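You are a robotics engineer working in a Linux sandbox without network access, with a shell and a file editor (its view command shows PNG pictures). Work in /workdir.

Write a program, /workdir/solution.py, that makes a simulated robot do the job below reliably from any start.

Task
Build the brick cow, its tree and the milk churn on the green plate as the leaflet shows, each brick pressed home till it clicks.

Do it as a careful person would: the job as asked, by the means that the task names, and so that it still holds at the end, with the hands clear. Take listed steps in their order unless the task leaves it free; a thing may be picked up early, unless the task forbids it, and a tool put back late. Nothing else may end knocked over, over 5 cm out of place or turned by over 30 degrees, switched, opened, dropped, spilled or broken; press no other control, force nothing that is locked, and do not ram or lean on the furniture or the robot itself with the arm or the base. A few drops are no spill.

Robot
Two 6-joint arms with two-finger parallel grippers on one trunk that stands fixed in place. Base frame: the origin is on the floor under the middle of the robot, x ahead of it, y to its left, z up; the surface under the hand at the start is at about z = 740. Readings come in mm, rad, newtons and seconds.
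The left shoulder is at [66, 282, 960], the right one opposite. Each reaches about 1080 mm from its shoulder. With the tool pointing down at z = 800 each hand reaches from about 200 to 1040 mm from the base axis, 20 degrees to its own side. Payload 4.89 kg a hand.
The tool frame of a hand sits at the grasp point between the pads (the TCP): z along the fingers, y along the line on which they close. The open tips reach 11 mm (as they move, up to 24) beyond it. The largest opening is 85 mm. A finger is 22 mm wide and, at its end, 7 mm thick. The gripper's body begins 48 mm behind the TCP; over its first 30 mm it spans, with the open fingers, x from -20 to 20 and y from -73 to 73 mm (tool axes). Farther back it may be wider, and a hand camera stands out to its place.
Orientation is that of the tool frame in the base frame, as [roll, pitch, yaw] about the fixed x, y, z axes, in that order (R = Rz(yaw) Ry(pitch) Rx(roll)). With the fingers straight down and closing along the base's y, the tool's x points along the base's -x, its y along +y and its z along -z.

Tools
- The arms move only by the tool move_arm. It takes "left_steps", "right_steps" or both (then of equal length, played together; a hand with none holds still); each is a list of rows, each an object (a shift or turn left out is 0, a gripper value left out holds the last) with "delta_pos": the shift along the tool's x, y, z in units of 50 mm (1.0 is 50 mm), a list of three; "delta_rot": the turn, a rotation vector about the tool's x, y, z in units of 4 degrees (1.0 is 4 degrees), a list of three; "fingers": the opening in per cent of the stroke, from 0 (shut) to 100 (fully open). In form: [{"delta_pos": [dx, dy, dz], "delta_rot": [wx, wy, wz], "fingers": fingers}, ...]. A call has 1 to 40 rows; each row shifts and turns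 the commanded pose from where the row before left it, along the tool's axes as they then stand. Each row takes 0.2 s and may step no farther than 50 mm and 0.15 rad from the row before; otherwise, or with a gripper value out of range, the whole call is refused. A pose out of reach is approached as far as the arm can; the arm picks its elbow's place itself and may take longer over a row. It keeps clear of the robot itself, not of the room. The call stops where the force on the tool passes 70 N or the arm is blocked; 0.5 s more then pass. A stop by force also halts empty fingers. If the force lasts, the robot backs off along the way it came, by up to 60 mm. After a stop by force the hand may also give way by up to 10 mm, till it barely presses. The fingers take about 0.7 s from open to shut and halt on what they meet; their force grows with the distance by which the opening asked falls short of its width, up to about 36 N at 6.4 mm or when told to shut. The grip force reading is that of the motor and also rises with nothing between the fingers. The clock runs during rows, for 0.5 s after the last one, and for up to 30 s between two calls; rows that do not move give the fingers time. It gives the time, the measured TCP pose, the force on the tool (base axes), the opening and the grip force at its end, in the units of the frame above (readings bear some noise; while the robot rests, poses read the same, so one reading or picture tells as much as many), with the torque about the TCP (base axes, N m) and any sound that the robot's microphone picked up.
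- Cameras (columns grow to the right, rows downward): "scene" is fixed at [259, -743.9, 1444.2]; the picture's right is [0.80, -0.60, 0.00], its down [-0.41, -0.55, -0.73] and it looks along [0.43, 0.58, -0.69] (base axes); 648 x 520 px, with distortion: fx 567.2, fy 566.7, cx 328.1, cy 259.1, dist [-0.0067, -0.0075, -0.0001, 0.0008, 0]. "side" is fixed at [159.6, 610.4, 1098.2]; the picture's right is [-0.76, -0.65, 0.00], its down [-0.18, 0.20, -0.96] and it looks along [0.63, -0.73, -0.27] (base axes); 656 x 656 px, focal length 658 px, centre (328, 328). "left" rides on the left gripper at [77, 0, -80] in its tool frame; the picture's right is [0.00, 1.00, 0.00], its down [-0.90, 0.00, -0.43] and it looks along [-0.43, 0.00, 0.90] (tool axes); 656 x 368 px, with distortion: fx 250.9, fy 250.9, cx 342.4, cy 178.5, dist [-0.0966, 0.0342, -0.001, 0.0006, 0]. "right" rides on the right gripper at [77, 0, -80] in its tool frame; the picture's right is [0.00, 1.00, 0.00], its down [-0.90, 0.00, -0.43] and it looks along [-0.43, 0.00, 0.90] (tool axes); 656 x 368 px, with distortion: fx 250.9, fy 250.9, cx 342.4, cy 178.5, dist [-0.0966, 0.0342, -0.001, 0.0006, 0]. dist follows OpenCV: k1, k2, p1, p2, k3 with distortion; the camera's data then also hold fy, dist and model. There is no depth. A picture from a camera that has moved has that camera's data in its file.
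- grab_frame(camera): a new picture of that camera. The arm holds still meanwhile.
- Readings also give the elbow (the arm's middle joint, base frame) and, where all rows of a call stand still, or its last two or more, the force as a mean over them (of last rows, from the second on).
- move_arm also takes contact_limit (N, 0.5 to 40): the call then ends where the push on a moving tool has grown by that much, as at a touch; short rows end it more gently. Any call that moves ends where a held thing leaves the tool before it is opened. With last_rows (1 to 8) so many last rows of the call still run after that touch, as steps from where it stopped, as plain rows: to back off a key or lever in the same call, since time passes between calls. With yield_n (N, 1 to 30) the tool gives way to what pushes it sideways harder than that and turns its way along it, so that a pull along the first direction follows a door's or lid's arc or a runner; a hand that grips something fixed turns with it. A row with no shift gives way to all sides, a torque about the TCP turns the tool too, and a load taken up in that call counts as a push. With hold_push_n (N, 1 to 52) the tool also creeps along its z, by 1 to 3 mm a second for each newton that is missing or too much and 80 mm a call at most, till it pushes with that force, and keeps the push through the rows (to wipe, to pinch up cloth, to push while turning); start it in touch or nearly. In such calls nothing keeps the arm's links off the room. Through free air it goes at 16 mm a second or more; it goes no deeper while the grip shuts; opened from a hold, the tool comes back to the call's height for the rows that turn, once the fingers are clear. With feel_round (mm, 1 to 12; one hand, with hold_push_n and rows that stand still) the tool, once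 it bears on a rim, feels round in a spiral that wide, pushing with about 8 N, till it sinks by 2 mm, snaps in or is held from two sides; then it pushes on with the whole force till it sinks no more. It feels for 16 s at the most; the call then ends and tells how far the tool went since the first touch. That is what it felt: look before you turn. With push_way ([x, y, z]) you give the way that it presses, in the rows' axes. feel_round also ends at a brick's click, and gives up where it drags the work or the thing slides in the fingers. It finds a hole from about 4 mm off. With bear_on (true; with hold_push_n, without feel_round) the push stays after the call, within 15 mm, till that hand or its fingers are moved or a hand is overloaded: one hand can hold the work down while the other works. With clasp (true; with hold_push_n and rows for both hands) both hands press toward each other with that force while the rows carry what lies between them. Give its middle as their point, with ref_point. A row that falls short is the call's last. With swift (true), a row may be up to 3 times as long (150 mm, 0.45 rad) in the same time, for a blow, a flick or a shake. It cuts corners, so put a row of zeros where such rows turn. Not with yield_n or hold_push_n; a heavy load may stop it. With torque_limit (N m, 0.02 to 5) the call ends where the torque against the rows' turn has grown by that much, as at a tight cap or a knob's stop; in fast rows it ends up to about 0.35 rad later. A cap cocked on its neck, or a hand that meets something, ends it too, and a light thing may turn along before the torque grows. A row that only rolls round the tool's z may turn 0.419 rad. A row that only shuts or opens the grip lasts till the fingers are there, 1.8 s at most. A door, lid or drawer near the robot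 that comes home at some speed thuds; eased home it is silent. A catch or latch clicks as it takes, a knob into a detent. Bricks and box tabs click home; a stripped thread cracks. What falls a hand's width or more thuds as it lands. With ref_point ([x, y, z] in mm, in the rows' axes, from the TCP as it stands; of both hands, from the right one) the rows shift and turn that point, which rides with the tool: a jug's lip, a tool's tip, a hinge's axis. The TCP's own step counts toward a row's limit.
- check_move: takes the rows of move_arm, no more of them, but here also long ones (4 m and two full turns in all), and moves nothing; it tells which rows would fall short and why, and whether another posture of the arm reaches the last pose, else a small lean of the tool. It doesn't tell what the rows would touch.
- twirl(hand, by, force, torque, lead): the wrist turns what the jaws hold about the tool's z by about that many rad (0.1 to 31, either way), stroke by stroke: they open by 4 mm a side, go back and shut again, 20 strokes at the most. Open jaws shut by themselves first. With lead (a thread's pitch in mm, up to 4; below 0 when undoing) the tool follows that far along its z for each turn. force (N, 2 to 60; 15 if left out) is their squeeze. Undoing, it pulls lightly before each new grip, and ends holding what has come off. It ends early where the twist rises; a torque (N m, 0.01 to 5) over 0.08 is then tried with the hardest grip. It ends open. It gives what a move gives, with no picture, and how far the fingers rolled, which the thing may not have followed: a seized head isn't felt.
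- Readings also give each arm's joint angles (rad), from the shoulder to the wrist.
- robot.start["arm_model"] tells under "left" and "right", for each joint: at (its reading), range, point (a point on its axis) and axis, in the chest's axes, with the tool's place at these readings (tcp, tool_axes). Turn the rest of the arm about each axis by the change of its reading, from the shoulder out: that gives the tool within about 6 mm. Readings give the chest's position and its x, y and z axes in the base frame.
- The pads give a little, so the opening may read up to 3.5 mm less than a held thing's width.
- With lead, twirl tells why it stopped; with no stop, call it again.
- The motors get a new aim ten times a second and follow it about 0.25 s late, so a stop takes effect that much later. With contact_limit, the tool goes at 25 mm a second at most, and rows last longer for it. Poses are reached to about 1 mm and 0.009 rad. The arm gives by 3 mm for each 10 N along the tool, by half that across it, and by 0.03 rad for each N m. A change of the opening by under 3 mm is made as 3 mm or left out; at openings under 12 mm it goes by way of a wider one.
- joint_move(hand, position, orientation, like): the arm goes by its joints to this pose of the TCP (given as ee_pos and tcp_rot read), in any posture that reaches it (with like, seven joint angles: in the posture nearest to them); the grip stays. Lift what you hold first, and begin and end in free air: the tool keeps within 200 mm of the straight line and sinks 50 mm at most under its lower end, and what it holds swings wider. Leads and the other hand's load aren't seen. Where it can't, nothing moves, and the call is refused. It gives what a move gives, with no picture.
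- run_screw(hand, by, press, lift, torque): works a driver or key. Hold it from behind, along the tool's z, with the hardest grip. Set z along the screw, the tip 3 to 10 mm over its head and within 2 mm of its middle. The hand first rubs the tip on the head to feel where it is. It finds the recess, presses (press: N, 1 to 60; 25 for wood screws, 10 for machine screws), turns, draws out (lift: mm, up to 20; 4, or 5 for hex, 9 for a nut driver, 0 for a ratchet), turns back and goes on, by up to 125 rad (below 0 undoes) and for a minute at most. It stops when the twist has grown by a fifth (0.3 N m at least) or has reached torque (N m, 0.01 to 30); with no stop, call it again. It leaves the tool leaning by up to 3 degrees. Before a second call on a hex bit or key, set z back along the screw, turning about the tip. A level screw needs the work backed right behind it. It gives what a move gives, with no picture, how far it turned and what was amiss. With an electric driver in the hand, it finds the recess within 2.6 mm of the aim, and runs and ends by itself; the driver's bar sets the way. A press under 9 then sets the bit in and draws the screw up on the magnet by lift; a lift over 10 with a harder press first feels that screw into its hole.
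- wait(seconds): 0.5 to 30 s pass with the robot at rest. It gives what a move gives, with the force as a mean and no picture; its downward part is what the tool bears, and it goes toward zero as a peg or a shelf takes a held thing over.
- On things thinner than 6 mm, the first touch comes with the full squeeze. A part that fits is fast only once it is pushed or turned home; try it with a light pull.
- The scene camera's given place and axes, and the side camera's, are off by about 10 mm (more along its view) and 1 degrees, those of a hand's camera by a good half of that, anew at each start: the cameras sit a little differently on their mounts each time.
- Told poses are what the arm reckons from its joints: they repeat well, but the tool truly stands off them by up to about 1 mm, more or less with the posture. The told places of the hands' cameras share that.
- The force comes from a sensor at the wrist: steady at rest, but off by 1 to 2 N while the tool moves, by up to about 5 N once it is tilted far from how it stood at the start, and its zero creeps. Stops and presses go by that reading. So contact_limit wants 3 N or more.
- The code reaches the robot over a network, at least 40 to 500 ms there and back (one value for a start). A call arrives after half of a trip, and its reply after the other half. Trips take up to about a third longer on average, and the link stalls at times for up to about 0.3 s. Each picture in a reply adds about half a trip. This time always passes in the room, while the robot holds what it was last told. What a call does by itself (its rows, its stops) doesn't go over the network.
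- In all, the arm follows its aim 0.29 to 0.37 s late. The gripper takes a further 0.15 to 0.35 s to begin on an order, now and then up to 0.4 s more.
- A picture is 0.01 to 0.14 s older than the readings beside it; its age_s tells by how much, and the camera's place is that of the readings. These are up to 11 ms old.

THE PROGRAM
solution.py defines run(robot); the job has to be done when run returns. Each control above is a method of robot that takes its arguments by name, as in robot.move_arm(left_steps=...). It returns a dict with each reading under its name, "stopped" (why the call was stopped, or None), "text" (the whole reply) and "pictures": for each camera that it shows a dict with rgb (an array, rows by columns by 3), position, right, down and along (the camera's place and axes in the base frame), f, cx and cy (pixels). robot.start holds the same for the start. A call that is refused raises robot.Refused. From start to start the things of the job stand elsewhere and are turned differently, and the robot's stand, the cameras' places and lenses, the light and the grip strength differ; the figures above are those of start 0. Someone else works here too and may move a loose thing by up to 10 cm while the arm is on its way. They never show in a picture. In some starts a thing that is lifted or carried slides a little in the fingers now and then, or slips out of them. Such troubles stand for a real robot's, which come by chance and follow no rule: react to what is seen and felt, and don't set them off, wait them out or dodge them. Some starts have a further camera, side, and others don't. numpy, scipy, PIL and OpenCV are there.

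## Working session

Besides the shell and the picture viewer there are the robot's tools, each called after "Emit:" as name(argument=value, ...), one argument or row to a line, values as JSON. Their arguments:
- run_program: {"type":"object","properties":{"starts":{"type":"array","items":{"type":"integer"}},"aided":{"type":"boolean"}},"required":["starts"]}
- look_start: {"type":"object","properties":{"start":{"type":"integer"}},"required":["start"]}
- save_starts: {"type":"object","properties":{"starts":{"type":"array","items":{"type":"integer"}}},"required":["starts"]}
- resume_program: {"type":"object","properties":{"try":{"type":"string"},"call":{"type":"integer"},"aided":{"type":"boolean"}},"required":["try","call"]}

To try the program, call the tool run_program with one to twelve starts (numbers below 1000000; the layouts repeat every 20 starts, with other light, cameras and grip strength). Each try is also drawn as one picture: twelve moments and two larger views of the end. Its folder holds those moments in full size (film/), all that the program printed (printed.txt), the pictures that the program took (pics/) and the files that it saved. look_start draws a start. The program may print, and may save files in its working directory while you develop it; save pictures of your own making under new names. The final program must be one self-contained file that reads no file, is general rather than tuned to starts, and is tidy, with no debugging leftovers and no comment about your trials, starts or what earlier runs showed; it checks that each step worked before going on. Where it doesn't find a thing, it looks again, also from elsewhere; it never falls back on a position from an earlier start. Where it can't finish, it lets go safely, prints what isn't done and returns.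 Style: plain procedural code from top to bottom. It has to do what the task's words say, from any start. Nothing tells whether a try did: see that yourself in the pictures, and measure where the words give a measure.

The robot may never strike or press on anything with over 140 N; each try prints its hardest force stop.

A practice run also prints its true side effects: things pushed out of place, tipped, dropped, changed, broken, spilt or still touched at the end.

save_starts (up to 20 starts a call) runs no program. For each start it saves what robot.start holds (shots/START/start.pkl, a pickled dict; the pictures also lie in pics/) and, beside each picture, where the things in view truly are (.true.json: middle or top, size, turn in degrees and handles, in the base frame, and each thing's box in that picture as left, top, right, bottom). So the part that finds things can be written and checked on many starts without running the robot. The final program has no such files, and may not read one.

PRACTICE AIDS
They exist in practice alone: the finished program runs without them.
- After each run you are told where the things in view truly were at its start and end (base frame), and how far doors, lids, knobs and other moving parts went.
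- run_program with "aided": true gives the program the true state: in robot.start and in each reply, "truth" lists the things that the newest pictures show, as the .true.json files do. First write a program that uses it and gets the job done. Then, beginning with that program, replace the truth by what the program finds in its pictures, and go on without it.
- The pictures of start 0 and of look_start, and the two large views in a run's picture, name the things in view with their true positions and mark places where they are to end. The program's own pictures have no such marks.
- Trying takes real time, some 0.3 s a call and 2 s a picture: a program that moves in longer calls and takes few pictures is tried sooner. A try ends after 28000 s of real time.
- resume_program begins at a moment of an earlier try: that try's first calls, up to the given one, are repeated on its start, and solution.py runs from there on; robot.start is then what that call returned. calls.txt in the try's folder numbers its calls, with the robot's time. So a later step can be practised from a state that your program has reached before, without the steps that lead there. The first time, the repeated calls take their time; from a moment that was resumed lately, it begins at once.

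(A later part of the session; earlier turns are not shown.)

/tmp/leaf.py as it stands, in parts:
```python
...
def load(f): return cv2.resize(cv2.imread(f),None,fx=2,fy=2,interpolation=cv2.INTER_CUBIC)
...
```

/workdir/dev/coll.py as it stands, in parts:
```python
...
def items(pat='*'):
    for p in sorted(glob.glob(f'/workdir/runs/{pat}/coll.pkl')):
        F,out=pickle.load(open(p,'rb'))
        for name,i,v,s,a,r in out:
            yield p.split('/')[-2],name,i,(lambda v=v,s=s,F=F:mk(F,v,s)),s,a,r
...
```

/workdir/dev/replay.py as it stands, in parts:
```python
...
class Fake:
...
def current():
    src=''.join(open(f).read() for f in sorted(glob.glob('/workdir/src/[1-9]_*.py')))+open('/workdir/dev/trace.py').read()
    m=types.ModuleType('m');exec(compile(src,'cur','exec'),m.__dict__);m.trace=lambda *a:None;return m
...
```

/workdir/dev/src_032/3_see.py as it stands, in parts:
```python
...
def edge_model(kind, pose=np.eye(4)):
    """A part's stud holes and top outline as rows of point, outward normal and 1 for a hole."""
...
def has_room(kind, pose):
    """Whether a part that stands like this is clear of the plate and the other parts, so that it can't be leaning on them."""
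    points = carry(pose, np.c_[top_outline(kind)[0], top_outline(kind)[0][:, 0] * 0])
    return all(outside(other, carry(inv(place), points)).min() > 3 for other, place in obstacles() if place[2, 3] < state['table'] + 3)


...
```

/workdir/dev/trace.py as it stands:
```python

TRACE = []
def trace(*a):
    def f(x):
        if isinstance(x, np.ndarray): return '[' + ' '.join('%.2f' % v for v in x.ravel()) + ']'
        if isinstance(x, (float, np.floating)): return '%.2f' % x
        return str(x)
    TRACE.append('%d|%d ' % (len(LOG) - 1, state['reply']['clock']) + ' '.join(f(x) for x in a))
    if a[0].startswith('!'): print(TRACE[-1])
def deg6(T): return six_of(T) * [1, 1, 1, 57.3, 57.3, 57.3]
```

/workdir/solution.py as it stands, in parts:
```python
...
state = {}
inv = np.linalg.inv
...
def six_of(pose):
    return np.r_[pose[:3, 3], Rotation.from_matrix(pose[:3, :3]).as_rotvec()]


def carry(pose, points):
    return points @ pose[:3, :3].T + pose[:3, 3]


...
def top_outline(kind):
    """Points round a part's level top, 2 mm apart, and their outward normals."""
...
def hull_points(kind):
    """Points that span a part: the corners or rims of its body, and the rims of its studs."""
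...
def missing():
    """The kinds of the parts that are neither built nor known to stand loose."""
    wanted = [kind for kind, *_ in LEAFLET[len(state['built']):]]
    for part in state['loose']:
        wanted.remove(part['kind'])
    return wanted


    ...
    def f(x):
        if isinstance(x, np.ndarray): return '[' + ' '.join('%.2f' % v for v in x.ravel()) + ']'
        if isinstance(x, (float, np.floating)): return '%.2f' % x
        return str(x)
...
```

```bash
cd /workdir; cat src/6_act.py
```

```text
# ---------------------------------------------------------------- handling a part

def viewpoints(hand, pose, skin, aheads=(40, 25, 10, -5), ups=(30, 45, 70, 100, 130)):
    """The poses above and ahead of a working pose from which the camera sees that place, the best first."""
    things = obstacles()
    for up, ahead in product(ups, aheads):
        there = raised(pose @ flat(-ahead, 0, 0), up)
        above = raised(pose, there[2, 3] - pose[2, 3])
        if reachable(hand, there) and all(clearance(one, skin, things) > 8 for one in [above] + between(hand, above, there, 15)):
            yield there


def sight_part(plan, opening):
    """Looks at the part from close by and corrects its pose. False if it isn't where it was."""
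    hand, part, kind = plan['hand'], plan['part'], plan['part']['kind']
    length = half_size(kind).max()
    pose = part['pose'] @ plan['grasp']['pose']
    aheads = [ahead for ahead in (55, 40, 25, 10, -5) if ahead < 88 - length]
    there = next(viewpoints(hand, pose, hand_skin(opening), aheads, (45, 65, 90, 120, 160)), drawn_in(hand, raised(pose, 160)))
    if not travel(hand, there, opening):
        return False
    view = masked(look(hand), [(other, pose) for other, pose in built_parts() if pose[2, 3] + KINDS[other][4] > part['pose'][2, 3]])
    yaws = heading(part['pose']) + np.linspace(-1, 1, 9) * (5 / length if length > 10 else 0)
    _, share, pose = scan([view], kind, square_round(part['pose'][:2, 3], 22), part['pose'][2, 3], yaws)
    six, agreed = fit(view, [(kind, pose)], pose, (3, 3, 0.6, 0, 0, 0.1 * (length > 10)))
    trace('sight', kind, 'scan', share, 'fit', agreed, 'moved', deg6(inv(part['pose']) @ pose @ nudge(six))[[0, 1, 2, 5]])  # DEV
    if share < 0.35 or agreed < 0.4 or not studs_up([view], kind, pose) or np.hypot(*(pose - part['pose'])[:2, 3]) > 9:
        return False
    part['pose'] = pose @ nudge(six)
    return True


def grip_seen(view, held, slack):
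    """How the held part seems to have moved about the pinch, and how well it agrees with the picture."""
    pose = view['tool'] @ held['grip']
    return fit(view, [(held['kind'], pose)], pose @ held['pinch'], slack, (4, 3, 2, 1.5, 1.5))


def shift_grip(held, six):
    held['grip'] = held['grip'] @ held['pinch'] @ nudge(six) @ inv(held['pinch'])


def pick(plan):
    """Takes the part. False, with the hand open and above the table, if that fails."""
    hand, part, grasp = plan['hand'], plan['part'], plan['grasp']
    kind, width, things = part['kind'], grasp['width'], obstacles(part)
    opening = width + next((more for more in (14, 10) if clearance(part['pose'] @ grasp['pose'], hand_skin(width + more), things) > 4), 7)
    if not sight_part(plan, opening):
        return False
    pose = part['pose'] @ grasp['pose']
    above = drawn_in(hand, raised(pose, max(state['aim'][hand][2, 3] - pose[2, 3], 28)))
    if not (move(hand, above, raised(pose, 26)) and move(hand, pose, step=5, contact_limit=5)):
        move(hand, above)
        return False
    held = {'hand': hand, 'kind': kind, 'width': width, 'pinch': grasp['pinch'], 'from': part['pose']}
    set_fingers(hand, 0)
    state['held'] = held
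    if holding():
        view = look(hand)
        held['grip'] = inv(view['tool']) @ part['pose']
        off = six_of(inv(part['pose'] @ grasp['pinch']) @ view['tool'] @ inv(grasp['pose']) @ grasp['pinch'])
        round_one = KINDS[kind][1] == 'round'
        shift_grip(held, off * (0, 1, 0, 0, 0, not round_one))
        held['slack'] = (3, 0.4, 0, 0, 0, 0.005 if not round_one else 0.1 * (width > 20))
        six, agreed = grip_seen(view, held, held['slack'])
        trace('gripped', reading(hand, 'gripper_width'), reading(hand, 'gripper_force'), 'off', deg6(nudge(off)), 'seen', deg6(nudge(six))[[0, 1, 5]], agreed, 'free', deg6(nudge(grip_seen(view, held, (3, .4, 3, 0, .1, .005))[0]))[[0, 2, 4]])  # DEV
        if agreed > 0.3 and abs(six[0]) < 2.5:
            shift_grip(held, six * (0, 1, 0, 0, 0, 1))
            held['bias'], held['agreed'] = six[0], agreed
            state['loose'] = [other for other in state['loose'] if other is not part]
            move(hand, drawn_in(hand, raised(pose, 32)), step=16)
            return True
    state['held'] = None
    set_fingers(hand, opening)
    move(hand, above)
    return False


def check_grip(view):
    """Whether the part still sits in the fingers as it was taken."""
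    held = state['held']
    six, agreed = grip_seen(view, held, held['slack'])
    trace('held', 'dx', six[0] - held['bias'], deg6(nudge(six))[[1, 5]], agreed, 'free', deg6(nudge(grip_seen(view, held, (3, .4, 3, 0, .1, .005))[0]))[[0, 2, 4]])  # DEV
    shift, share = {'yellow': (1.7, 0.3), 'black': (1.2, 0.6)}.get(KINDS[held['kind']][0], (0.6, 0.6))
    if min(abs(six[0] - held['bias']), abs(six[0])) > shift or agreed < share * held['agreed']:
        return False
    shift_grip(held, six * (0, 0.5, 0, 0, 0, 0.5))
    return True


def let_go():
    """Opens the fingers a little and lifts them off the part."""
    held, state['held'] = state['held'], None
    set_fingers(held['hand'], held['width'] + 7)
    move(held['hand'], drawn_in(held['hand'], raised(state['aim'][held['hand']], 32)), step=16)


def set_down(spot):
    """Stands the held part on the table. Where something lies on that spot, it keeps hold."""
    held = state['held']
    hand, pose = held['hand'], spot @ inv(held['grip'])
    if not (travel(hand, drawn_in(hand, raised(pose, 45))) and holding()):
        return
    move(hand, raised(pose, -2), step=4, contact_limit=4, pressing=True)
    trace('set down', deg6(inv(pose) @ tool(hand)), np.array(reading(hand, 'wrist_force')))  # DEV
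    state['aim'][hand] = tool(hand)
    if tool(hand)[2, 3] > pose[2, 3] + 10:
        move(hand, drawn_in(hand, raised(pose, 45)))
    elif holding():
        let_go()
        if spot[2, 2] > 0.999:
            state['loose'].append({'kind': held['kind'], 'pose': spot})


def spare_spot():
    """Another free spot on the table for the held part, near the hand and within its reach."""
    held = state['held']
    pose = tool(held['hand']) @ held['grip']
    pose[2, 3] -= carry(pose, hull_points(held['kind']))[:, 2].min()
    spots = [flat(*spot[:2] - pose[:2, 3], spot[2]) @ pose for spot in free_spots(held, pose[:2, 3])
             if np.hypot(*spot[:2] - pose[:2, 3]) > 50]
    return next((spot for spot in spots if strain(held['hand'], spot @ inv(held['grip'])) < np.inf), held['from'])


def put_away(spot):
    """Frees the hand: puts its part on this spot of the table or, failing that, on another. False if the part has slipped out."""
    for attempt in range(3):
        if holding():
            set_down(spare_spot() if attempt or spot is None else spot)
    if state['held'] is None:
        return True
    let_go()
    return False


def sight_plate(view):
    """Measures the plate's pose anew. False if it isn't where it was."""
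    plate, bare = state['plate'], masked(view, built_parts())
    bare['seen'] *= view['seen']
    yaws = heading(plate) + np.radians([-1.5, 0, 1.5])
    rough = scan([bare], PLATE, square_round(plate[:2, 3], 4), plate[2, 3], yaws)[2]
    plate = flat(*(rough - plate)[:2, 3], 0) @ plate @ flat(0, 0, 0, heading(rough) - heading(plate))
    parts = [(PLATE, plate)] + [(kind, plate @ pose) for kind, pose in state['built']]
    six, agreed = fit(view, parts, plate, (3, 3, 1, 0.003, 0.003, 0.03))
    trace('plate', deg6(inv(state['plate']) @ plate @ nudge(six)), 'fit', agreed)  # DEV
    state['plate lost'] = agreed < 0.5 or not rim_agrees(bare, plate @ nudge(six))
    if not state['plate lost']:
        state['plate'] = plate @ nudge(six)
    return not state['plate lost']


def seat_viewpoint(seat, studs):
    """The pose from which the camera best sees the seat's studs past the held part."""
    held = state['held']
    hand, pose = held['hand'], state['plate'] @ seat @ inv(held['grip'])
    holes = carry(state['plate'] @ seat, studs + (0, 0, STUD_HEIGHT))

    def shown(there):
        eye = (there @ state['mount'][hand])[:3, 3]
        return min(in_sight(holes, eye, [(held['kind'], there @ held['grip'])] + built_parts()).sum(), 4)

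    return max(viewpoints(hand, pose, hand_skin(held['width'], held)), key=shown, default=drawn_in(hand, raised(pose, 130)))


def sight_seat(view, seat):
    """The seat's pose as the studs round it show it; None if the plate isn't there."""
    held = state['held']
    view = masked(view, [(held['kind'], view['tool'] @ held['grip'])])
    if not sight_plate(view):
        return None
    pose, parts = state['plate'] @ seat, [(PLATE, state['plate'])] + built_parts()
    within = np.linalg.norm(half_size(held['kind'])) + 14
    six = fit(view, parts, pose, (0.4, 0.4, 0, 0, 0, 0.003), (2, 1.5, 1.5), within)[0]
    trace('seat', deg6(nudge(six))[[0, 1, 5]])  # DEV
    return pose @ nudge(six)


def away_from_neighbours(kind, seat):
    """The direction, in the seat's frame, that leads away from a brick which the part will touch at its side."""
    for other, pose in state['built']:
        there = (inv(seat) @ pose)[:3, 3]
        if abs(there[2]) < 1 and outside(other, carry(inv(pose) @ seat, np.c_[top_outline(kind)[0], 0 * top_outline(kind)[0][:, 0]])).min() < 1:
            return -there[:2] / np.linalg.norm(there[:2])
    return np.zeros(2)


def line_up(pose, away, studs):
    """Brings the held part to rest just over its studs and lightly against its neighbour. False if it can't.

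    Each approach is a step big enough for the arm to make, and is repeated till it ends close enough."""
    held = state['held']
    hand, to_tool = held['hand'], inv(held['grip'])
    aside = pose @ flat(*3.5 * away, 10.5, 0.022) @ to_tool
    if not move(hand, raised(aside, max(state['aim'][hand][2, 3] - aside[2, 3], 3))):
        return False
    pose = pose @ flat(*-0.2 * away, 0)
    for _ in range(8):
        if not (move(hand, aside, step=10, contact_limit=6) and move(hand, raised(pose, HOVER) @ to_tool) and holding()):
            return False
        off = (carry(inv(pose) @ tool(hand) @ held['grip'], studs) - studs)[:, :2]
        shove = min(off.mean(0) @ away, 0) * away
        pose = pose @ flat(*shove, 0)
        trace('hover', deg6(inv(pose) @ tool(hand) @ held['grip']), np.linalg.norm(off - shove, axis=1).max(), np.linalg.norm(shove))  # DEV
        if np.linalg.norm(off - shove, axis=1).max() < 0.4:
            break
    return True


def unseated():
    """How many of the parts that count as built have not clicked, or have popped off since."""
    return len(state['built']) - state['heard']['click'] + state['heard']['pop']


def press(hand, over, force, allowed, lean=None):
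    """From so far over the seat, pushes down in small steps till the force is reached or no more joints than allowed are open.

    Eases off and gives the height left. On a part that juts out the push has a lean, and ends if it levers a joint open."""
    idle, seated, pops = reading(hand, 'wrist_force')[2], raised(state['aim'][hand], -over), state['heard']['pop']
    zero = np.array(reading(hand, 'wrist_force'))  # DEV
    for aim in range(1, -33, -2):
        aside = np.zeros(2) if lean is None else lean * min(2 - aim, 8)
        moved = move(hand, flat(*aside, aim) @ seated, pressing=True, step=2.5)
        push, height = reading(hand, 'wrist_force')[2] - idle, tool(hand)[2, 3] - seated[2, 3]
        levered = lean is not None and state['heard']['pop'] > pops
        trace(' press', HOVER - aim, 'h', height, 'F', push, 'side', (np.array(reading(hand, 'wrist_force')) - zero) @ state['plate'][:3, :2], 'xy', (tool(hand) - seated)[:3, 3] @ state['plate'][:3, :2])  # DEV
        most = force if height < ENTERED else min(force, 26)
        if unseated() <= allowed or levered or not moved or push > most or height < -2.5:
            break
    if unseated() > allowed:
        move(hand, raised(seated, max(height, 0)), pressing=True)
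    if unseated() <= allowed:
        move(hand, raised(seated, min(height + 0.3, 1)), pressing=True)
    return height


def push_down(plan, force, allowed, lean=None):
    """Presses at the plan's pose, with the shut fingertips or, if its grasp has a width, with a new grip. Gives the height left."""
    if plan is None:
        return 0
    hand, width, on_plate = plan['hand'], plan['grasp']['width'], inv(state['plate']) @ plan['pose']
    opening, over = (width + 7, 3) if width else (0, HOVER)
    set_fingers(hand, opening)
    there = next(viewpoints(hand, plan['pose'], hand_skin(opening)), None)
    if there is not None and travel(hand, there):
        sight_plate(look(hand))
    pose, height = state['plate'] @ on_plate, HOVER
    if not travel(hand, raised(pose, 28)):
        return 0
    if move(hand, raised(pose, over), step=5, contact_limit=5) and abs(set_fingers(hand, 0) - width) < 4:
        height = press(hand, over, force, allowed, lean)
    set_fingers(hand, opening)
    move(hand, drawn_in(hand, raised(pose, 32)), step=16)
    return height


def firm_up(allowed):
    """Presses on top of each stack, the newest first, as long as more joints than allowed are open."""
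    for foot in [seat for _, seat in state['built'][::-1] if seat[2, 3] < BRICK]:
        if unseated() > allowed:
            level = max(seat[2, 3] + KINDS[kind][4] for kind, seat in state['built'] if outside(kind, (inv(seat) @ foot)[:2, 3]) < 0)
            push_down(pressing_plan(state['plate'] @ flat(*foot[:2, 3], level + STUD_HEIGHT)), 30, allowed)
            trace('!firm up', state['heard'], unseated())  # DEV


def lean_for(kind, seat):
    """None, or the slant of the push on a part that juts out beyond the legs: the nose's leans towards them, a horn's is straight."""
    if KINDS[kind][1] == 'slope' or len(studs_of(kind)) == 1:
        return -0.2 * (state['plate'] @ seat)[:2, :2] @ away_from_neighbours(kind, seat)
    return None


def push_home(plan, heard):
    """Presses a part that stands free on its seat, unless it has clicked since these sounds. True once it is home.

    Fingertips on the studs of a slope or a round brick would cock it, so these are gripped anew."""
    kind, seat = plan['part']['kind'], plan['seat']
    studs, lean = studs_under(kind, seat, state['built']), lean_for(kind, seat)
    before = len(state['built']) - heard['click'] + heard['pop']
    state['built'].append((kind, seat))
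    for attempt, times in enumerate((1.4, 1.9, 1.9)):
        if attempt == 2 or (lean is not None and state['heard']['pop'] > heard['pop']):
            firm_up(before)
        if unseated() <= before:
            return True
        trace('!no click', kind)  # DEV
        if KINDS[kind][1] != 'box' and len(studs) > 1:
            push = {**plan, 'pose': state['plate'] @ seat @ plan['grasp']['pose']}
        else:
            push = pressing_plan(state['plate'] @ seat @ flat(*studs.mean(0)[:2], KINDS[kind][4] + STUD_HEIGHT))
        height = push_down(push, times * (6 + 2.8 * len(studs)), before, lean)
        if abs(height) > (ENTERED if attempt else 3):
            break
    if unseated() <= before or abs(height) < ENTERED:
        return True
    trace('!no click from above', kind)  # DEV
    state['misses'] += 1
    state['built'].pop()
    state['loose'].append({'kind': kind, 'pose': raised(state['plate'] @ seat, STUD_HEIGHT)})
    return False


def seat_part(plan, offset):
    """Carries the held part to its seat and presses it home, aiming off by the offset. True once it is on its studs.

    A part that may have entered is never lifted, as the plate would come with it: it is let go and pressed again."""
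    held, seat = state['held'], plan['seat']
    hand, kind = held['hand'], held['kind']
    studs = studs_under(kind, seat, state['built'])
    if not (travel(hand, seat_viewpoint(seat, studs)) and holding()):
        return False
    view = look(hand)
    pose = sight_seat(view, seat) if check_grip(view) else None
    if pose is None or not line_up(pose @ flat(*held['pinch'][:2, :2] @ offset, 0), away_from_neighbours(kind, seat), studs):
        return False
    heard = dict(state['heard'])
    height = press(hand, HOVER, 6 + 2.8 * len(studs), unseated() - 1, lean_for(kind, seat))
    if state['heard'] == heard and len(studs) == 1 and height > ENTERED:
        trace('!no click', kind)  # DEV
        state['misses'] += 1
        return False
    let_go()
    return push_home(plan, heard)


def has_landed(plan):
    """Whether the part that has just slipped out stands square on its seat. If it stands askew there, it counts as loose."""
    kind, seat = plan['part']['kind'], state['plate'] @ plan['seat']
    part = {'kind': kind, 'pose': raised(seat, 3.5)}
    if np.hypot(*(tool(plan['hand']) - seat)[:2, 3]) > 50 or not sight_part({**plan, 'part': part}, plan['grasp']['width'] + 14):
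        return False
    studs = studs_under(kind, plan['seat'], state['built'])
    trace('!landed', deg6(inv(seat) @ part['pose']))  # DEV
    if np.linalg.norm((carry(inv(seat) @ part['pose'], studs) - studs)[:, :2], axis=1).max() < 2.5:
        return True
    state['loose'].append(part)
    return False
```

```bash
cd /workdir; cat src/7_fallen.py src/8_main.py
```

```text
# ---------------------------------------------------------------- parts that have fallen

def rays_of(view):
    """For each pixel, its line of sight in the camera's frame, one unit deep."""
    if view['hand'] not in state['rays']:
        lens = np.array([[view['focal'][0], 0, view['centre'][0]], [0, view['focal'][1], view['centre'][1]], [0, 0, 1]])
        spots = np.float32(np.dstack(np.indices(view['colour'].shape)[::-1]))
        rays = cv2.undistortPoints(spots.reshape(-1, 1, 2), lens, view['dist']).reshape(spots.shape)
        state['rays'][view['hand']] = np.dstack([rays, np.ones(rays.shape[:2])])
    return state['rays'][view['hand']]


def votes_for(view, kind):
    """For each pixel: 1 where the part's colour shows and nothing known accounts for it, -1 where the part isn't, else 0."""
    colour, known = KINDS[kind][0], [thing for thing in obstacles() if thing[0] != PLATE]
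    camera = camera_of(view)
    rays = rays_of(view) @ camera[:3, :3].T
    ends = camera[:3, 3] + rays * (state['table'] - camera[2, 3]) / np.minimum(rays[..., 2:], -0.01)
    before_leaflet = ends[..., 0] < cv2.erode(state['foot'][None], np.ones((1, 101)))[0, cell_of(ends)[1]]
    shows = painted(view, colour) * masked(view, [thing for thing in known if KINDS[thing[0]][0] == colour])['seen']
    shows = cv2.morphologyEx(shows * (before_leaflet | (colour != 'pale')), cv2.MORPH_OPEN, np.ones((3, 3)))
    return shows - (painted(view, 'table') + painted(view, 'green')) * masked(view, known)['seen']


def best_voted(views, kind, *boxes):
    """The votes of the point in these boxes that most views agree to lie in the part, and that point."""
    pictures, best = [votes_for(view, kind) for view in views], []
    for low, high in boxes:
        low = np.maximum(low, (GRID_X[0], GRID_Y[0], state['table'] + 4))
        grid = np.stack(np.meshgrid(*(np.arange(a, b, 4.0) for a, b in zip(low, high)), indexing='ij'), -1)
        rows = grid.reshape(len(grid), -1, 3)
        votes = sum(sample(picture, pixels(view, carry(inv(camera_of(view)), rows))) for view, picture in zip(views, pictures))
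        votes = votes * state['search area'][cell_of(rows)]
        votes = gaussian_filter(votes.reshape(grid.shape[:3]), (1.5, 1.5, 1), mode='nearest') - 0.004 * (grid[..., 2] - state['table'])
        best.append((votes.max(), grid.reshape(-1, 3)[votes.argmax()]))
    return max(best, key=lambda one: one[0])


def extents(view, kind, middle):
    """How far the part's patch in a picture reaches in each of 24 directions, and whether it surely ends there."""
    votes, local = votes_for(view, kind), carry(inv(camera_of(view)), middle)
    _, labels = cv2.connectedComponents(cv2.morphologyEx(np.uint8(votes > 0), cv2.MORPH_CLOSE, np.ones((5, 5))))
    near = sample(labels.astype(np.float32), pixels(view, local + box_skin((-6, -6, 0), (6, 6, 0), 2))[None].round()).astype(int)
    if not near.any():
        return None
    patch = labels == np.bincount(near[near > 0]).argmax()
    rays = rays_of(view)[patch, :2] @ circle(24).T
    unsure = cv2.dilate(cv2.morphologyEx(np.uint8((votes == 0) & ~patch), cv2.MORPH_OPEN, np.ones((4, 4))), np.ones((9, 9)))
    return rays.max(0), unsure[patch][rays.argmax(0)] == 0


def rings_seen(views, kind, pose):
    """For a part's top and for its underside: above 0 if rings show where this pose has them, below 0 if not, 0 if no view faces it."""
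    _, shape, along, across, height = KINDS[kind]
    wall = (half_size(kind)[0] - 3, np.inf, half_size(kind)[0] - 0.2)
    below = (lattice(1, 1), wall) if shape == 'round' else (lattice(along - 1, across - 1), TUBE_RING)
    steps, shifts = np.arange(-60, 61), np.int32(square_round(np.array([60, 60]), 3))
    yaws, scores = np.arange(0, 1.6, 0.1) if shape == 'round' else (-0.04, 0, 0.04), []
    for face, spots, ring in ((flat(0, 0, height + STUD_HEIGHT), studs_of(kind), STUD_RING), (stance(0, 0, 0), *below)):
        turned = [{**view, 'tool': inv(pose @ face) @ view['tool']} for view in views]
        rings = from_above(turned, steps, steps, 0, lambda view, uv: ring_layer(view, uv, *ring) - 0.45)[0]
        places = [shifts[:, None] + np.int32(np.round(spots @ flat(0, 0, 0, yaw)[:2, :2])) for yaw in yaws]
        scores.append(max(rings[tuple(place.T)].mean(0).max() for place in places))
    return np.array(scores).ravel()


def studs_up(views, kind, pose):
    """Whether a part that seems to stand at this pose shows its studs rather than its underside."""
    upside_down = pose @ stance(0, 0, KINDS[kind][4] + STUD_HEIGHT)
    return rings_seen(views, kind, pose)[0] > max(rings_seen(views, kind, upside_down)[1], 0)


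def floor_under(point):
    """The height of the highest studs under a point, or else of the table."""
    tops = [place[2, 3] + KINDS[kind][4] for kind, place in obstacles() if outside(kind, carry(inv(place), point)) < 0]
    return max([state['table']] + [top + STUD_HEIGHT for top in tops if top < point[2]])


def lying_pose(views, kind, middle):
    """Fits the part's outline to the views, starting from each face that it could lie on. Gives the pose and its misfit."""
    found = [(view, *one) for view in views for one in [extents(view, kind, middle)] if one is not None]
    if len(found) < 3:
        return None, np.inf
    cameras = np.array([inv(camera_of(view)) for view, _, _ in found])
    reaches, sure = (np.array([one[i] for one in found]) for i in (1, 2))
    sure = sure * (0.4 if KINDS[kind][0] == 'pale' else 1.0)
    centre, ways = flat(0, 0, -KINDS[kind][4] / 2), circle(24).T
    points = np.c_[carry(centre, hull_points(kind)), np.ones(len(hull_points(kind)))]

    def misses(six, start):
        local = points @ (cameras @ start @ nudge(six)).transpose(0, 2, 1)
        miss = (((local[..., :2] / local[..., 2:3]) @ ways).max(1) - reaches) * local[..., 2].mean(1, keepdims=True)
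        miss = np.sign(miss) * np.sqrt(np.log1p((miss / 1.5) ** 2) * np.where(miss > 0, sure, 1) / len(found))
        pose = start @ nudge(six)
        return np.r_[miss.ravel(), (pose - start)[2] * (2, 2, 2, 0.08)]

    faces = [(0, 0), (90, 0), (0, -90), (180, 0)] + [(-90, 0), (0, 135)] * (KINDS[kind][1] == 'slope')
    fits = []
    for face in faces:
        for yaw in range(0, round(np.degrees(symmetry(kind))) if face in ((0, 0), (180, 0)) else 360, 45):
            start = frame(middle, Rotation.from_euler('xyz', (*face, yaw), degrees=True))
            start[2, 3] += floor_under(middle) - (points @ start[2]).min()
            best = least_squares(misses, np.zeros(6), args=(start,), x_scale=(1, 1, 1, 0.05, 0.05, 0.05), max_nfev=25, ftol=1e-3)
            fits.append((2 * best.cost, start @ nudge(best.x) @ centre))
    least = min(misfit for misfit, _ in fits)
    fits = [(misfit - 12 * rings_seen(views, kind, pose).sum(), misfit, pose) for misfit, pose in fits if misfit < least + 6]
    state['fits'] = fits  # DEV
    _, misfit, pose = min(fits, key=lambda one: one[0])
    return pose, misfit


def standing(views, kind, middle):
    """The part that plainly stands upright at a point, or None. On the bare table it may be another one of that colour."""
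    floor = floor_under(middle)
    if floor > state['table']:
        tries, least = [(kind, floor - sunk) for sunk in (0, 2, 4)], 0.5
    else:
        tries, least = {(other, floor) for other, *_ in LEAFLET[len(state['built']):] if KINDS[other][0] == KINDS[kind][0]}, 0.6
    _, share, pose, kind = max(((*scan(views, other, square_round(middle, int(half_size(other).max()) - 4), z), other)
                                for other, z in tries), key=lambda one: one[0])
    plain = share > least and studs_up(views, kind, pose) and (floor > state['table'] or has_room(kind, pose))
    return {'kind': kind, 'pose': pose} if plain else None


def find_fallen(views, kind, hint):
    """Finds a part that may lie any way up, on the table or on other things, and looks at it from all round. Else None.

    Where the views don't show it clearly, it is sought at the hint. What stands there may prove to be of another kind."""
    plate = state['plate'][:3, 3]
    votes, middle = best_voted(views, kind, ((0, GRID_Y[0], 0), (GRID_X[-1], GRID_Y[-1], plate[2] + 40)),
                               (plate - 130, (*plate[:2] + 130, survey_height() - 50)))
    trace('!voted', kind, middle, votes)  # DEV
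    middle = middle if votes > 1 else hint
    if middle is None:
        return None
    sides = [(0, 0, 160)] + [(yaw, 0.6, 160) for yaw in (2.3, 1.15, 0, -1.15, -2.3)]
    close = views_of(hand_for(middle[:2]), middle, sides)
    views = close + sorted(views, key=lambda view: np.linalg.norm(camera_of(view)[:3, 3] - middle))[:6]
    votes, middle = best_voted(views, kind, (middle - 40, middle + 40))
    upright = standing(close, kind, middle)
    if upright is not None:
        trace('!standing', kind, upright['kind'], upright['pose'][:2, 3])  # DEV
        return upright
    pose, misfit = lying_pose(views, kind, middle)
    trace('!lying', kind, middle, votes, 'misfit', misfit, *([] if pose is None else ['centre', carry(pose, np.array([0, 0, KINDS[kind][4] / 2 + 2.25])), 'up', pose[:3, 2], 'x', pose[:3, 0]]))  # DEV
    if votes < 1 or misfit > 50:
        return None
    if pose[2, 2] > 0.99 and pose[2, 3] < state['table'] + 3 and has_room(kind, pose):
        pose = scan(close, kind, square_round(pose[:2, 3], 4), state['table'])[2]
    return {'kind': kind, 'pose': pose}


def turns_to_go(kind, down):
    """How many more times a part has to be turned over once it has settled, and the angle through which it settles."""
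    half = np.r_[half_size(kind), KINDS[kind][4] / 2]
    axis = np.argmax(abs(down) / half)
    if axis == 2:
        turns = 0 if down[2] < 0 else 2
    elif KINDS[kind][1] == 'slope':
        turns = 1 if axis == 0 and down[0] < 0 else 2
    else:
        turns = 1 if half[1 - axis] < 35 else 2
    return turns, np.arccos(min(abs(down[axis]), 1))


def pinches_of(part):
    """The ways to close the fingers on a lying part, square to its faces or not: a cost, the pinch's frame and the width."""
    kind, pose = part['kind'], part['pose']
    hull, is_round = hull_points(kind), KINDS[kind][1] == 'round'
    level = flat(0, 0, 0, np.arctan2(pose[2, 1], pose[2, 0]) * is_round)
    turns = [(0, level @ nudge(np.r_[0, 0, 0, axis] * np.pi / 2)) for axis in ((0, 0, 0), (0, 0, 1), (1, 0, 0))]
    askew = 0 if is_round and abs(pose[2, 2]) > 0.95 else 25
    turns += [(askew, inv(pose) @ flat(*pose[:3, 3], yaw)) for yaw in np.arange(8) * np.pi / 8]
    pinches = []
    for cost, turn in turns:
        points = carry(inv(turn), hull)
        middle, sizes = (points.min(0) + points.max(0)) / 2, np.ptp(points, axis=0)
        pinches += [(cost + 0.05 * abs(offset), turn @ flat(*middle + (offset, 0, 0)), sizes[1])
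                    for offset in (0, 16, -16, 32, -32) if offset == 0 or abs(offset) < sizes[0] / 2 - 10]
    return pinches


def righting_ways(part):
    """The grasps of a lying part, each with a cost, a tilt for letting it go and the width; the best first."""
    tilts, ways = np.radians(np.arange(-45, 46, 15)), []
    for (cost, pinch, width), side, tilt in product(pinches_of(part), (0, np.pi), tilts):
        up = (part['pose'] @ pinch)[2, :3]
        grasp = pinch @ nudge([0, 0, 0, 0, np.arctan2(up[0], up[2]), 0]) @ stance(0, 0, 0, side, tilt)
        if width < 70 and abs(up[1]) < 0.65 and (part['pose'] @ grasp)[2, 2] < -0.66:
            for release in tilts:
                turns, settling = turns_to_go(part['kind'], -(stance(0, 0, 0, 0, release) @ inv(grasp))[2, :3])
                more = 30 * turns + 25 * settling + 3 * tilt ** 2 + 3 * release ** 2 + 10 * up[1] ** 2 + 0.04 * width
                ways += [(cost + more, grasp, release, width)] if settling < 0.9 else []
    return sorted(ways, key=lambda way: way[0])


def gets_hold(kind, pose, gap):
    """Whether both pads, closing to this gap at a pose in the part's frame, meet the part with more than their rims."""
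    height, tip = KINDS[kind][4], fingertip(gap)
    pads = np.array([carry(pose, box_skin((-9, y, tip - 24), (9, y, tip - 2.5), 2)) for y in (-gap / 2, gap / 2)])
    roof = height - (KINDS[kind][1] == 'slope') * np.maximum(pads[..., 0], 0)
    roof += STUD_HEIGHT * (np.linalg.norm(pads[..., None, :2] - studs_of(kind), axis=-1).min(-1) < STUD_RADIUS)
    return ((outside(kind, pads) < 0) & (pads[..., 2] > 0) & (pads[..., 2] < np.maximum(roof, 4))).any(1).all()


def fits_in(hand, pose, opening):
    """Whether the open hand can come down short of this pose and go on to it along its fingers."""
    skin, things = np.vstack([hand_skin(opening), hand_skin(opening - 7)]), obstacles()
    near = drawn_in(hand, pose @ flat(0, 0, -RUN_IN))
    return (clearance(pose, skin, things, under=True) > 2 and clearance(near, skin, things) > 2
            and all(clearance(one, skin, things, under=True) > 2 for one in between(hand, pose, near, 16)[:-1]))


def righting_plan(part):
    """The best way to take a lying part and put it on a free spot of the table, upright or nearer to it; or None."""
    things, hull = obstacles(), hull_points(part['kind'])
    spots = free_spots(part, part['pose'][:2, 3])[:90:6]
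    for slack, (_, grasp, release, width) in product((1.2, 10), righting_ways(part)):
        for back in (0, 2, 4, 6, 8, 10, 12, 13, 14):
            pose = grasp @ flat(0, 0, 8 - fingertip(width) - back)
            if not gets_hold(part['kind'], pose, width - slack):
                break
            pick, place = part['pose'] @ pose, stance(0, 0, 0, 0, release)
            place = raised(place, -carry(place @ inv(pose), hull)[:, 2].min())
            if carry(inv(pose), hull)[:, 2].min() < -42 or carry(place, hand_skin(width))[:, 2].min() < 2:
                continue
            hands = [hand for hand in SIDE if strain(hand, pick) < np.inf and fits_in(hand, pick, width + 11)]
            hands.sort(key=lambda hand: strain(hand, pick))
            for hand, spot, turn in product(hands, spots, (0, 0.8, -0.8, 1.6, -1.6, 2.4, -2.4)):
                there = flat(*spot, heading(pick) + turn) @ place
                if strain(hand, there) < 1.5 and crowding(there, width + 4, things) < 1.5:
                    trace('righting slack', slack, 'back', back)  # DEV
                    return {'hand': hand, 'pose': pose, 'width': width, 'spot': there @ inv(pose)}
            if hands:
                break
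    return None


def draw_out(pose):
    """Lifts a part that was pinched at this pose off any studs and brings it out from under all that overhangs it."""
    held, things = state['held'], obstacles()
    hand, skin, lifted = held['hand'], hand_skin(held['width'], held), raised(pose, 7)

    def room(end):
        halfway = flat(*(end - lifted)[:3, 3] / 2) @ lifted
        return min(clearance(end, skin, things), 8) + min(clearance(halfway, skin, things, under=True), 2)

    ends = [lifted @ flat(0, 0, -25)] + [flat(*shift, 6) @ lifted for reach in (20, 35, 50, 65) for shift in reach * circle(12)]
    end = max((drawn_in(hand, end) for end in ends), key=room)  # DEV
    trace('draw out', (end - pose)[:3, 3], room(end), 'plain', room(ends[0]))  # DEV
    move(hand, lifted, max((drawn_in(hand, end) for end in ends), key=room), step=10)


def stand_up(part):
    """Takes a lying part to a free spot, turning it towards upright. Gives the point where its middle should then be."""
    plan, middle = righting_plan(part), np.array([0, 0, KINDS[part['kind']][4] / 2])
    if plan is None:
        trace('!no righting plan')  # DEV
        return carry(part['pose'], middle)
    hand, width, pose = plan['hand'], plan['width'], part['pose'] @ plan['pose']
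    trace('!righting', hand, 'width', width, 'approach', pose[:3, 2], 'release', (plan['spot'] @ plan['pose'])[:3, 2], 'up', plan['spot'][:3, 2], 'at', plan['spot'][:3, 3])  # DEV
    opening = next((width + more for more in (22, 16) if fits_in(hand, pose, width + more)), width + 11)
    near = drawn_in(hand, pose @ flat(0, 0, -RUN_IN))
    above = drawn_in(hand, raised(near, 50))
    if travel(hand, above, opening) and move(hand, near):
        move(hand, pose, step=5, contact_limit=4)
        trace('reached', deg6(inv(pose) @ tool(hand)))  # DEV
        if np.linalg.norm((tool(hand) - pose)[:3, 3]) < 5 and set_fingers(hand, 0) > 5:
            trace('pinched', reading(hand, 'gripper_width'))  # DEV
            state['held'] = {'hand': hand, 'kind': part['kind'], 'width': reading(hand, 'gripper_width'),
                             'grip': inv(plan['pose']), 'from': part['pose']}
            draw_out(pose)
            put_away(plan['spot'])
        else:
            set_fingers(hand, opening)
            move(hand, near, step=10)
    move(hand, drawn_in(hand, raised(state['aim'][hand], 50)))
    return carry(min(part['pose'], plan['spot'], key=lambda place: np.hypot(*(place - tool(hand))[:2, 3])), middle)


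def account_for_all(views):
    """Finds each part that the last stocktaking left missing, in its views or in further ones, and stands it up."""
    shifts, hints = [50, 0], {}
    for _ in range(10):
        part = next(filter(None, (find_fallen(views, kind, hints.pop(kind, None)) for kind in dict.fromkeys(missing()))), None)
        if part is None and not (missing() and shifts):
            return
        if part is None:
            views = survey(shifts.pop())
        elif part['kind'] not in missing():
            views, state['loose'] = survey(), [part]
        elif part['pose'][2, 3] == state['table']:
            state['loose'].append(part)
            continue
        else:
            hints[part['kind']] = stand_up(part)
            if outside(PLATE, (inv(state['plate']) @ part['pose'])[:2, 3]) < 50:
                find_plate()
            views = views_round(hints[part['kind']][:2])
        take_stock(views)


def search(xy, doubted=None):
    """Takes stock round a spot and accounts for all parts. One that still seems to stand where it was doubted gets a closer look."""
    trace('!search', xy)  # DEV
    views = views_round(xy)
    take_stock(views)
    if doubted is not None:
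        state['loose'] = [part for part in state['loose'] if np.hypot(*(part['pose'] - doubted['pose'])[:2, 3]) > 8]
    account_for_all(views)


# ---------------------------------------------------------------- the job

def add_part(step):
    """Does one step of the leaflet. True once its part is home."""
    kind, seat = step[0], seat_of(step)
    state['misses'], state['failed'] = 0, []
    for attempt in range(14):
        plan = plan_step(kind, seat)
        if plan is None:
            trace('!no plan', kind)  # DEV
            views = survey()
            take_stock(views)
            account_for_all(views)
            plan = plan_step(kind, seat)
        if plan is None:
            return False
        hand, origin = plan['hand'], plan['part']['pose']
        trace('PLAN', len(state['built']), kind, plan['hand'], 'relay %s' % plan['spot'][:2, 3] if 'spot' in plan else 'direct', plan['cost'], 'at', origin[:2, 3], 'grasp', deg6(plan['grasp']['pinch'])[[0, 1, 5]], 'tilt', np.degrees(np.arcsin((inv(plan['grasp']['pinch']) @ plan['grasp']['pose'])[0, 2])))  # DEV
        if not pick(plan):
            state['failed'].append((hand, origin @ plan['grasp']['pose']))
            search(origin[:2, 3], plan['part'])
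            continue
        if 'seat' in plan:
            if seat_part(plan, OFFSETS[state['misses'] % len(OFFSETS)]):
                return True
            if holding():
                trace('!put back', kind)  # DEV
                state['failed'].append((hand, state['plate'] @ plan['seat'] @ plan['grasp']['pose']))
        spot = plan.get('spot', origin if origin[2, 3] < state['table'] + 3 else None)
        dropped = state['held'] is not None and not put_away(spot)
        if state.pop('plate lost', False):
            views = find_plate()
            if views is None:
                return False
            take_stock(views)
            account_for_all(views)
        elif dropped:
            trace('!dropped', kind)  # DEV
            xy = tool(hand)[:2, 3]
            if 'seat' in plan and has_landed(plan) and push_home(plan, dict(state['heard'])):
                return True
            if missing():
                search(xy)
        elif attempt % 4 == 3:
            search(origin[:2, 3], plan['part'])
    return False


def build():
    views = get_ready()
    if views is not None:
        state['plate'] = min(state['plate'], state['plate'] @ flat(0, 0, 0, np.pi), key=building_cost)
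        account_for_all(views)
        for step in LEAFLET:
            if not add_part(step):
                break
        firm_up(0)


def run(robot):
    state.clear()
    state.update({'robot': robot, 'reply': robot.start, 'busy': None, 'held': None, 'skins': {}, 'rays': {},
                  'heard': {'click': 0, 'pop': 0},
                  'mount': {hand: CAMERA_MOUNT for hand in SIDE}, 'wood': {hand: np.float32([0.17, -0.4, 5.1]) for hand in SIDE},
                  'table': TABLE_GUESS, 'foot': np.full(len(GRID_Y), 2 * GRID_X[-1]),
                  'plate': None, 'built': [], 'loose': [], 'failed': []})
    state['aim'] = {hand: tool(hand) for hand in SIDE}
    home = tool('right')
    try:
        build()
    except robot.Refused as refusal:
        print('The robot refused a move:', refusal)
        state['aim'] = {hand: tool(hand) for hand in SIDE}
        if state['held'] is not None:
            put_away(None)
    travel('right', home)
    undone = [step[0] for step in LEAFLET[len(state['built']):]]
    if unseated() > 0:
        undone.append('a joint that has not clicked home')
    print('Not done: ' + ', '.join(undone) if undone else 'The cow, the tree and the churn are built.')
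```

```bash
cd /workdir; cat dev/tr.sh; cat dev/sum.sh; cat dev/replay.py | head -60; cat dev/restand.py | head -50; dev/tr.sh 032_start177 612 640 | cut -c1-220
```

```text
#!/bin/bash
awk -F'|' -v a=$2 -v b=$3 '$1+0>=a && $1+0<=b && NF>1' /workdir/runs/$1/trace.txt | sed 's/the force on the tool changed.*/touch/; s/(the readings.*//; s/; the commanded.*//' | cut -c1-150
#!/bin/bash
# summary of a batch
for r in /workdir/runs/$1_*; do
echo "$(basename $r) grip $(grep gripped $r/trace.txt | head -1 | awk '{print $4}') clicks $(grep reply $r/trace.txt | grep -o click | wc -l) pops $(grep reply $r/trace.txt | grep -o pop | wc -l) thuds $(grep reply $r/trace.txt | grep -o thud | wc -l) t $(tail -1 $r/trace.txt | cut -d' ' -f1): $(grep ' !' $r/trace.txt | grep -v '!voted\|!lying\|!search' | sed 's/^\([0-9]*\)|[0-9]* !/\1 /; s/ \[.*//; s/ width.*//' | tr '\n' ';' | cut -c1-400)"
done
import pickle,glob,cv2,numpy as np,types,re
class Done(Exception): pass
class Fake:
    class Refused(Exception): pass
    def __init__(s,run,stop=None):
        d='/workdir/runs/'+run
        s.L=pickle.load(open(d+'/log.pkl','rb'));s.i=0;s.start=s.L[0][2];s.k=0;s.stop=stop
        s.F=[f for f in sorted(glob.glob(d+'/pics/*.png'),key=lambda f:int(f.split('/')[-1].split('_')[0])) if '/000_' not in f]
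    def __getattr__(s,name):
        def call(**kw):
            s.i+=1
            if s.i>=len(s.L) or s.i==s.stop: raise Done()
            n,k,r=s.L[s.i]; assert n==name,(s.i,n,name)
            if n=='grab_frame':
                r={**r,'pictures':{c:{**p,'rgb':cv2.imread(s.F[s.k])[...,::-1].copy()} for c,p in r['pictures'].items()}};s.k+=1
            return r
        return call
def module(path):
    src=open(path).read().split('# ---------------------------------------------------------------- dev recorder')[0]
    m=types.ModuleType('m');exec(compile(src,path,'exec'),m.__dict__);m.trace=lambda *a:None;return m
def current():
    src=''.join(open(f).read() for f in sorted(glob.glob('/workdir/src/[1-9]_*.py')))+open('/workdir/dev/trace.py').read()
    m=types.ModuleType('m');exec(compile(src,'cur','exec'),m.__dict__);m.trace=lambda *a:None;return m
def replay(run,patch=None,stop=None):
    m=module(f'/workdir/runs/{run}/solution.py');f=Fake(run,stop)
    if patch: patch(m,f)
    try: m.run(f)
    except Done: pass
    return m,f
import sys,os,types,io,contextlib;sys.path.insert(0,'/workdir/dev')
from replay import *
from multiprocessing import Pool
def whole(run):
    p=f'/workdir/runs/{run}/solution.py';m=types.ModuleType('m');exec(compile(open(p).read(),p,'exec'),m.__dict__);return m
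def one(run):
    os.makedirs('/tmp/rp'+run,exist_ok=True);os.chdir('/tmp/rp'+run)
    last=[int(l.split('|')[0]) for l in open(f'/workdir/runs/{run}/trace.txt') if 'standing' in l][-1]
    m=whole(run);cur=current();f=Fake(run,last+1);out=[]
    old=m.standing
    def standing(views,kind,middle):
        r=old(views,kind,middle)
        if r is not None:
            cur.state.clear();cur.state.update(m.state)
            k,p=r['kind'],r['pose']
            a=cur.rings_seen(views,k,p)[0];b=cur.rings_seen(views,k,p@cur.stance(0,0,cur.KINDS[k][4]+4.5))[1]
            s='%s:%d %s z %.0f top %.2f under %.2f'%(run,f.i,k,p[2,3],a,b)
            if a<=max(b,0):
                q,mis=cur.lying_pose(views,kind,middle);s+=' -> up %s'%(None if q is None else np.round(q[:3,2],2))
            out.append(s)
        return r
    m.standing=standing
    with contextlib.redirect_stdout(io.StringIO()),contextlib.redirect_stderr(io.StringIO()): m.run(f)
    return '\n'.join(out) or run+' nothing, reached %d'%f.i
if __name__=='__main__':
    runs=[p.split('/')[-2] for p in sorted(glob.glob('/workdir/runs/02[5-8]*/trace.txt')) if 'standing' in open(p).read()][::-1]
    with Pool(2) as P:
        for o in P.imap(one,runs): print(o,flush=True)
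612|1132 sight pink slope scan 0.83 fit 0.97 moved [-2.84 0.02 -0.11 -0.43]
616|1140 gripped 31.70 40.00 off [0.44 0.32 0.01 0.22 -0.12 -0.14] seen [-0.45 -0.05 -0.01] 0.94 free [-0.02 -0.09 -1.04]
619|1148 *DROP 3 pink slope (-53.79284595838787, np.float64(-69.64147942692816))
621|1152 *search [589.40 -23.70]
634|1169 stock 1 8 of 8 []
634|1169 *RESULT pink slope missing [] calls 13 plate moved [0.00 0.00 -0.00]
637|1176 sight brown round scan 0.87 fit 1.00 moved [0.32 -0.06 -0.20 -2.18]
```

```bash
cd /workdir; cat > dev/restock.py <<'E'
import sys,os,types,io,contextlib;sys.path.insert(0,'/workdir/dev')
from replay import *
from multiprocessing import Pool
def whole(run):
    p=f'/workdir/runs/{run}/solution.py';m=types.ModuleType('m');exec(compile(open(p).read(),p,'exec'),m.__dict__);return m
def one(a):
    run,call=a
    os.makedirs('/tmp/rp'+run,exist_ok=True);os.chdir('/tmp/rp'+run)
    m=whole(run);f=Fake(run,call+1);out=[]
    old=m.take_stock
    def take_stock(views):
        had=list(m.state['loose'])
        old(views)
        if f.i==call:
            pickle.dump((views,{k:v for k,v in m.state.items() if k not in('robot',)},[i for i,p in enumerate(m.state['loose']) if not any(p is q for q in had)]),open(f'/tmp/stock_{run}.pkl','wb'))
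            for p in m.state['loose']:
                if not any(p is q for q in had): out.append('%s %s %s'%(run,p['kind'],np.round(m.six_of(m.inv(m.state['plate'])@p['pose']),2)))
    m.take_stock=take_stock
    with contextlib.redirect_stdout(io.StringIO()),contextlib.redirect_stderr(io.StringIO()): m.run(f)
    return '\n'.join(out) or run+' nothing, reached %d'%f.i
if __name__=='__main__':
    with Pool(2) as P:
        for o in P.imap(one,[('032_start177',634),('032_start176',637)]): print(o,flush=True)
E
dev/tr.sh 032_start176 618 640 | cut -c1-220; time python3 dev/restock.py
```

```text
620|1049 gripped 31.60 21.30 off [-0.26 0.10 0.14 -0.14 -0.02 -0.18] seen [0.37 0.11 0.01] 0.81 free [2.31 -1.62 -2.08]
623|1060 *DROP 2 pink slope (-19.46559117647709, np.float64(-69.70034241325914))
625|1064 *search [488.10 -142.80]
637|1077 stock 1 7 of 8 ['lime 2x2']
637|1077 *voted lime 2x2 [788.00 -442.00 743.62] 2.90
032_start177 pink slope [-50.53 -73.29   0.     0.     0.     1.48]
032_start176 pink slope [-17.99 -74.55   0.     0.     0.     1.54]
real	1m34.277s
user	2m32.052s
sys	0m2.288s
```

```bash
cd /workdir; python3 - <<'E'
import re
p='src/3_see.py';s=open(p).read()
s=s.replace("""    points = carry(pose, np.c_[top_outline(kind)[0], top_outline(kind)[0][:, 0] * 0])
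""","""    points = carry(pose, np.vstack([edge_model(kind)[:, :3], hull_points(kind)]))
""")
open(p,'w').write(s)
E
cat > /tmp/t.py <<'E'
import sys;sys.path.insert(0,'/workdir/dev')
from replay import *
m=current()
for run in ('032_start177','032_start176'):
    views,st,new=pickle.load(open(f'/tmp/stock_{run}.pkl','rb'))
    m.state.clear();m.state.update(st)
    m.state['loose']=[p for i,p in enumerate(st['loose']) if i not in new]
    m.take_stock(views);print(run,m.missing())
E
python3 /tmp/t.py
./build.sh final; awk '{ if (length($0)>130) print FILENAME": "FNR": "length($0) }' solution.py | wc -l; awk '{ print length($0) }' solution.py | sort -n | tail -5; grep -n 'trace\|deg6\|DEV' solution.py
```

```text
032_start177 ['pink slope']
032_start176 ['pink slope', 'lime 2x2']
1735 solution.py
17
136
137
138
141
144
```

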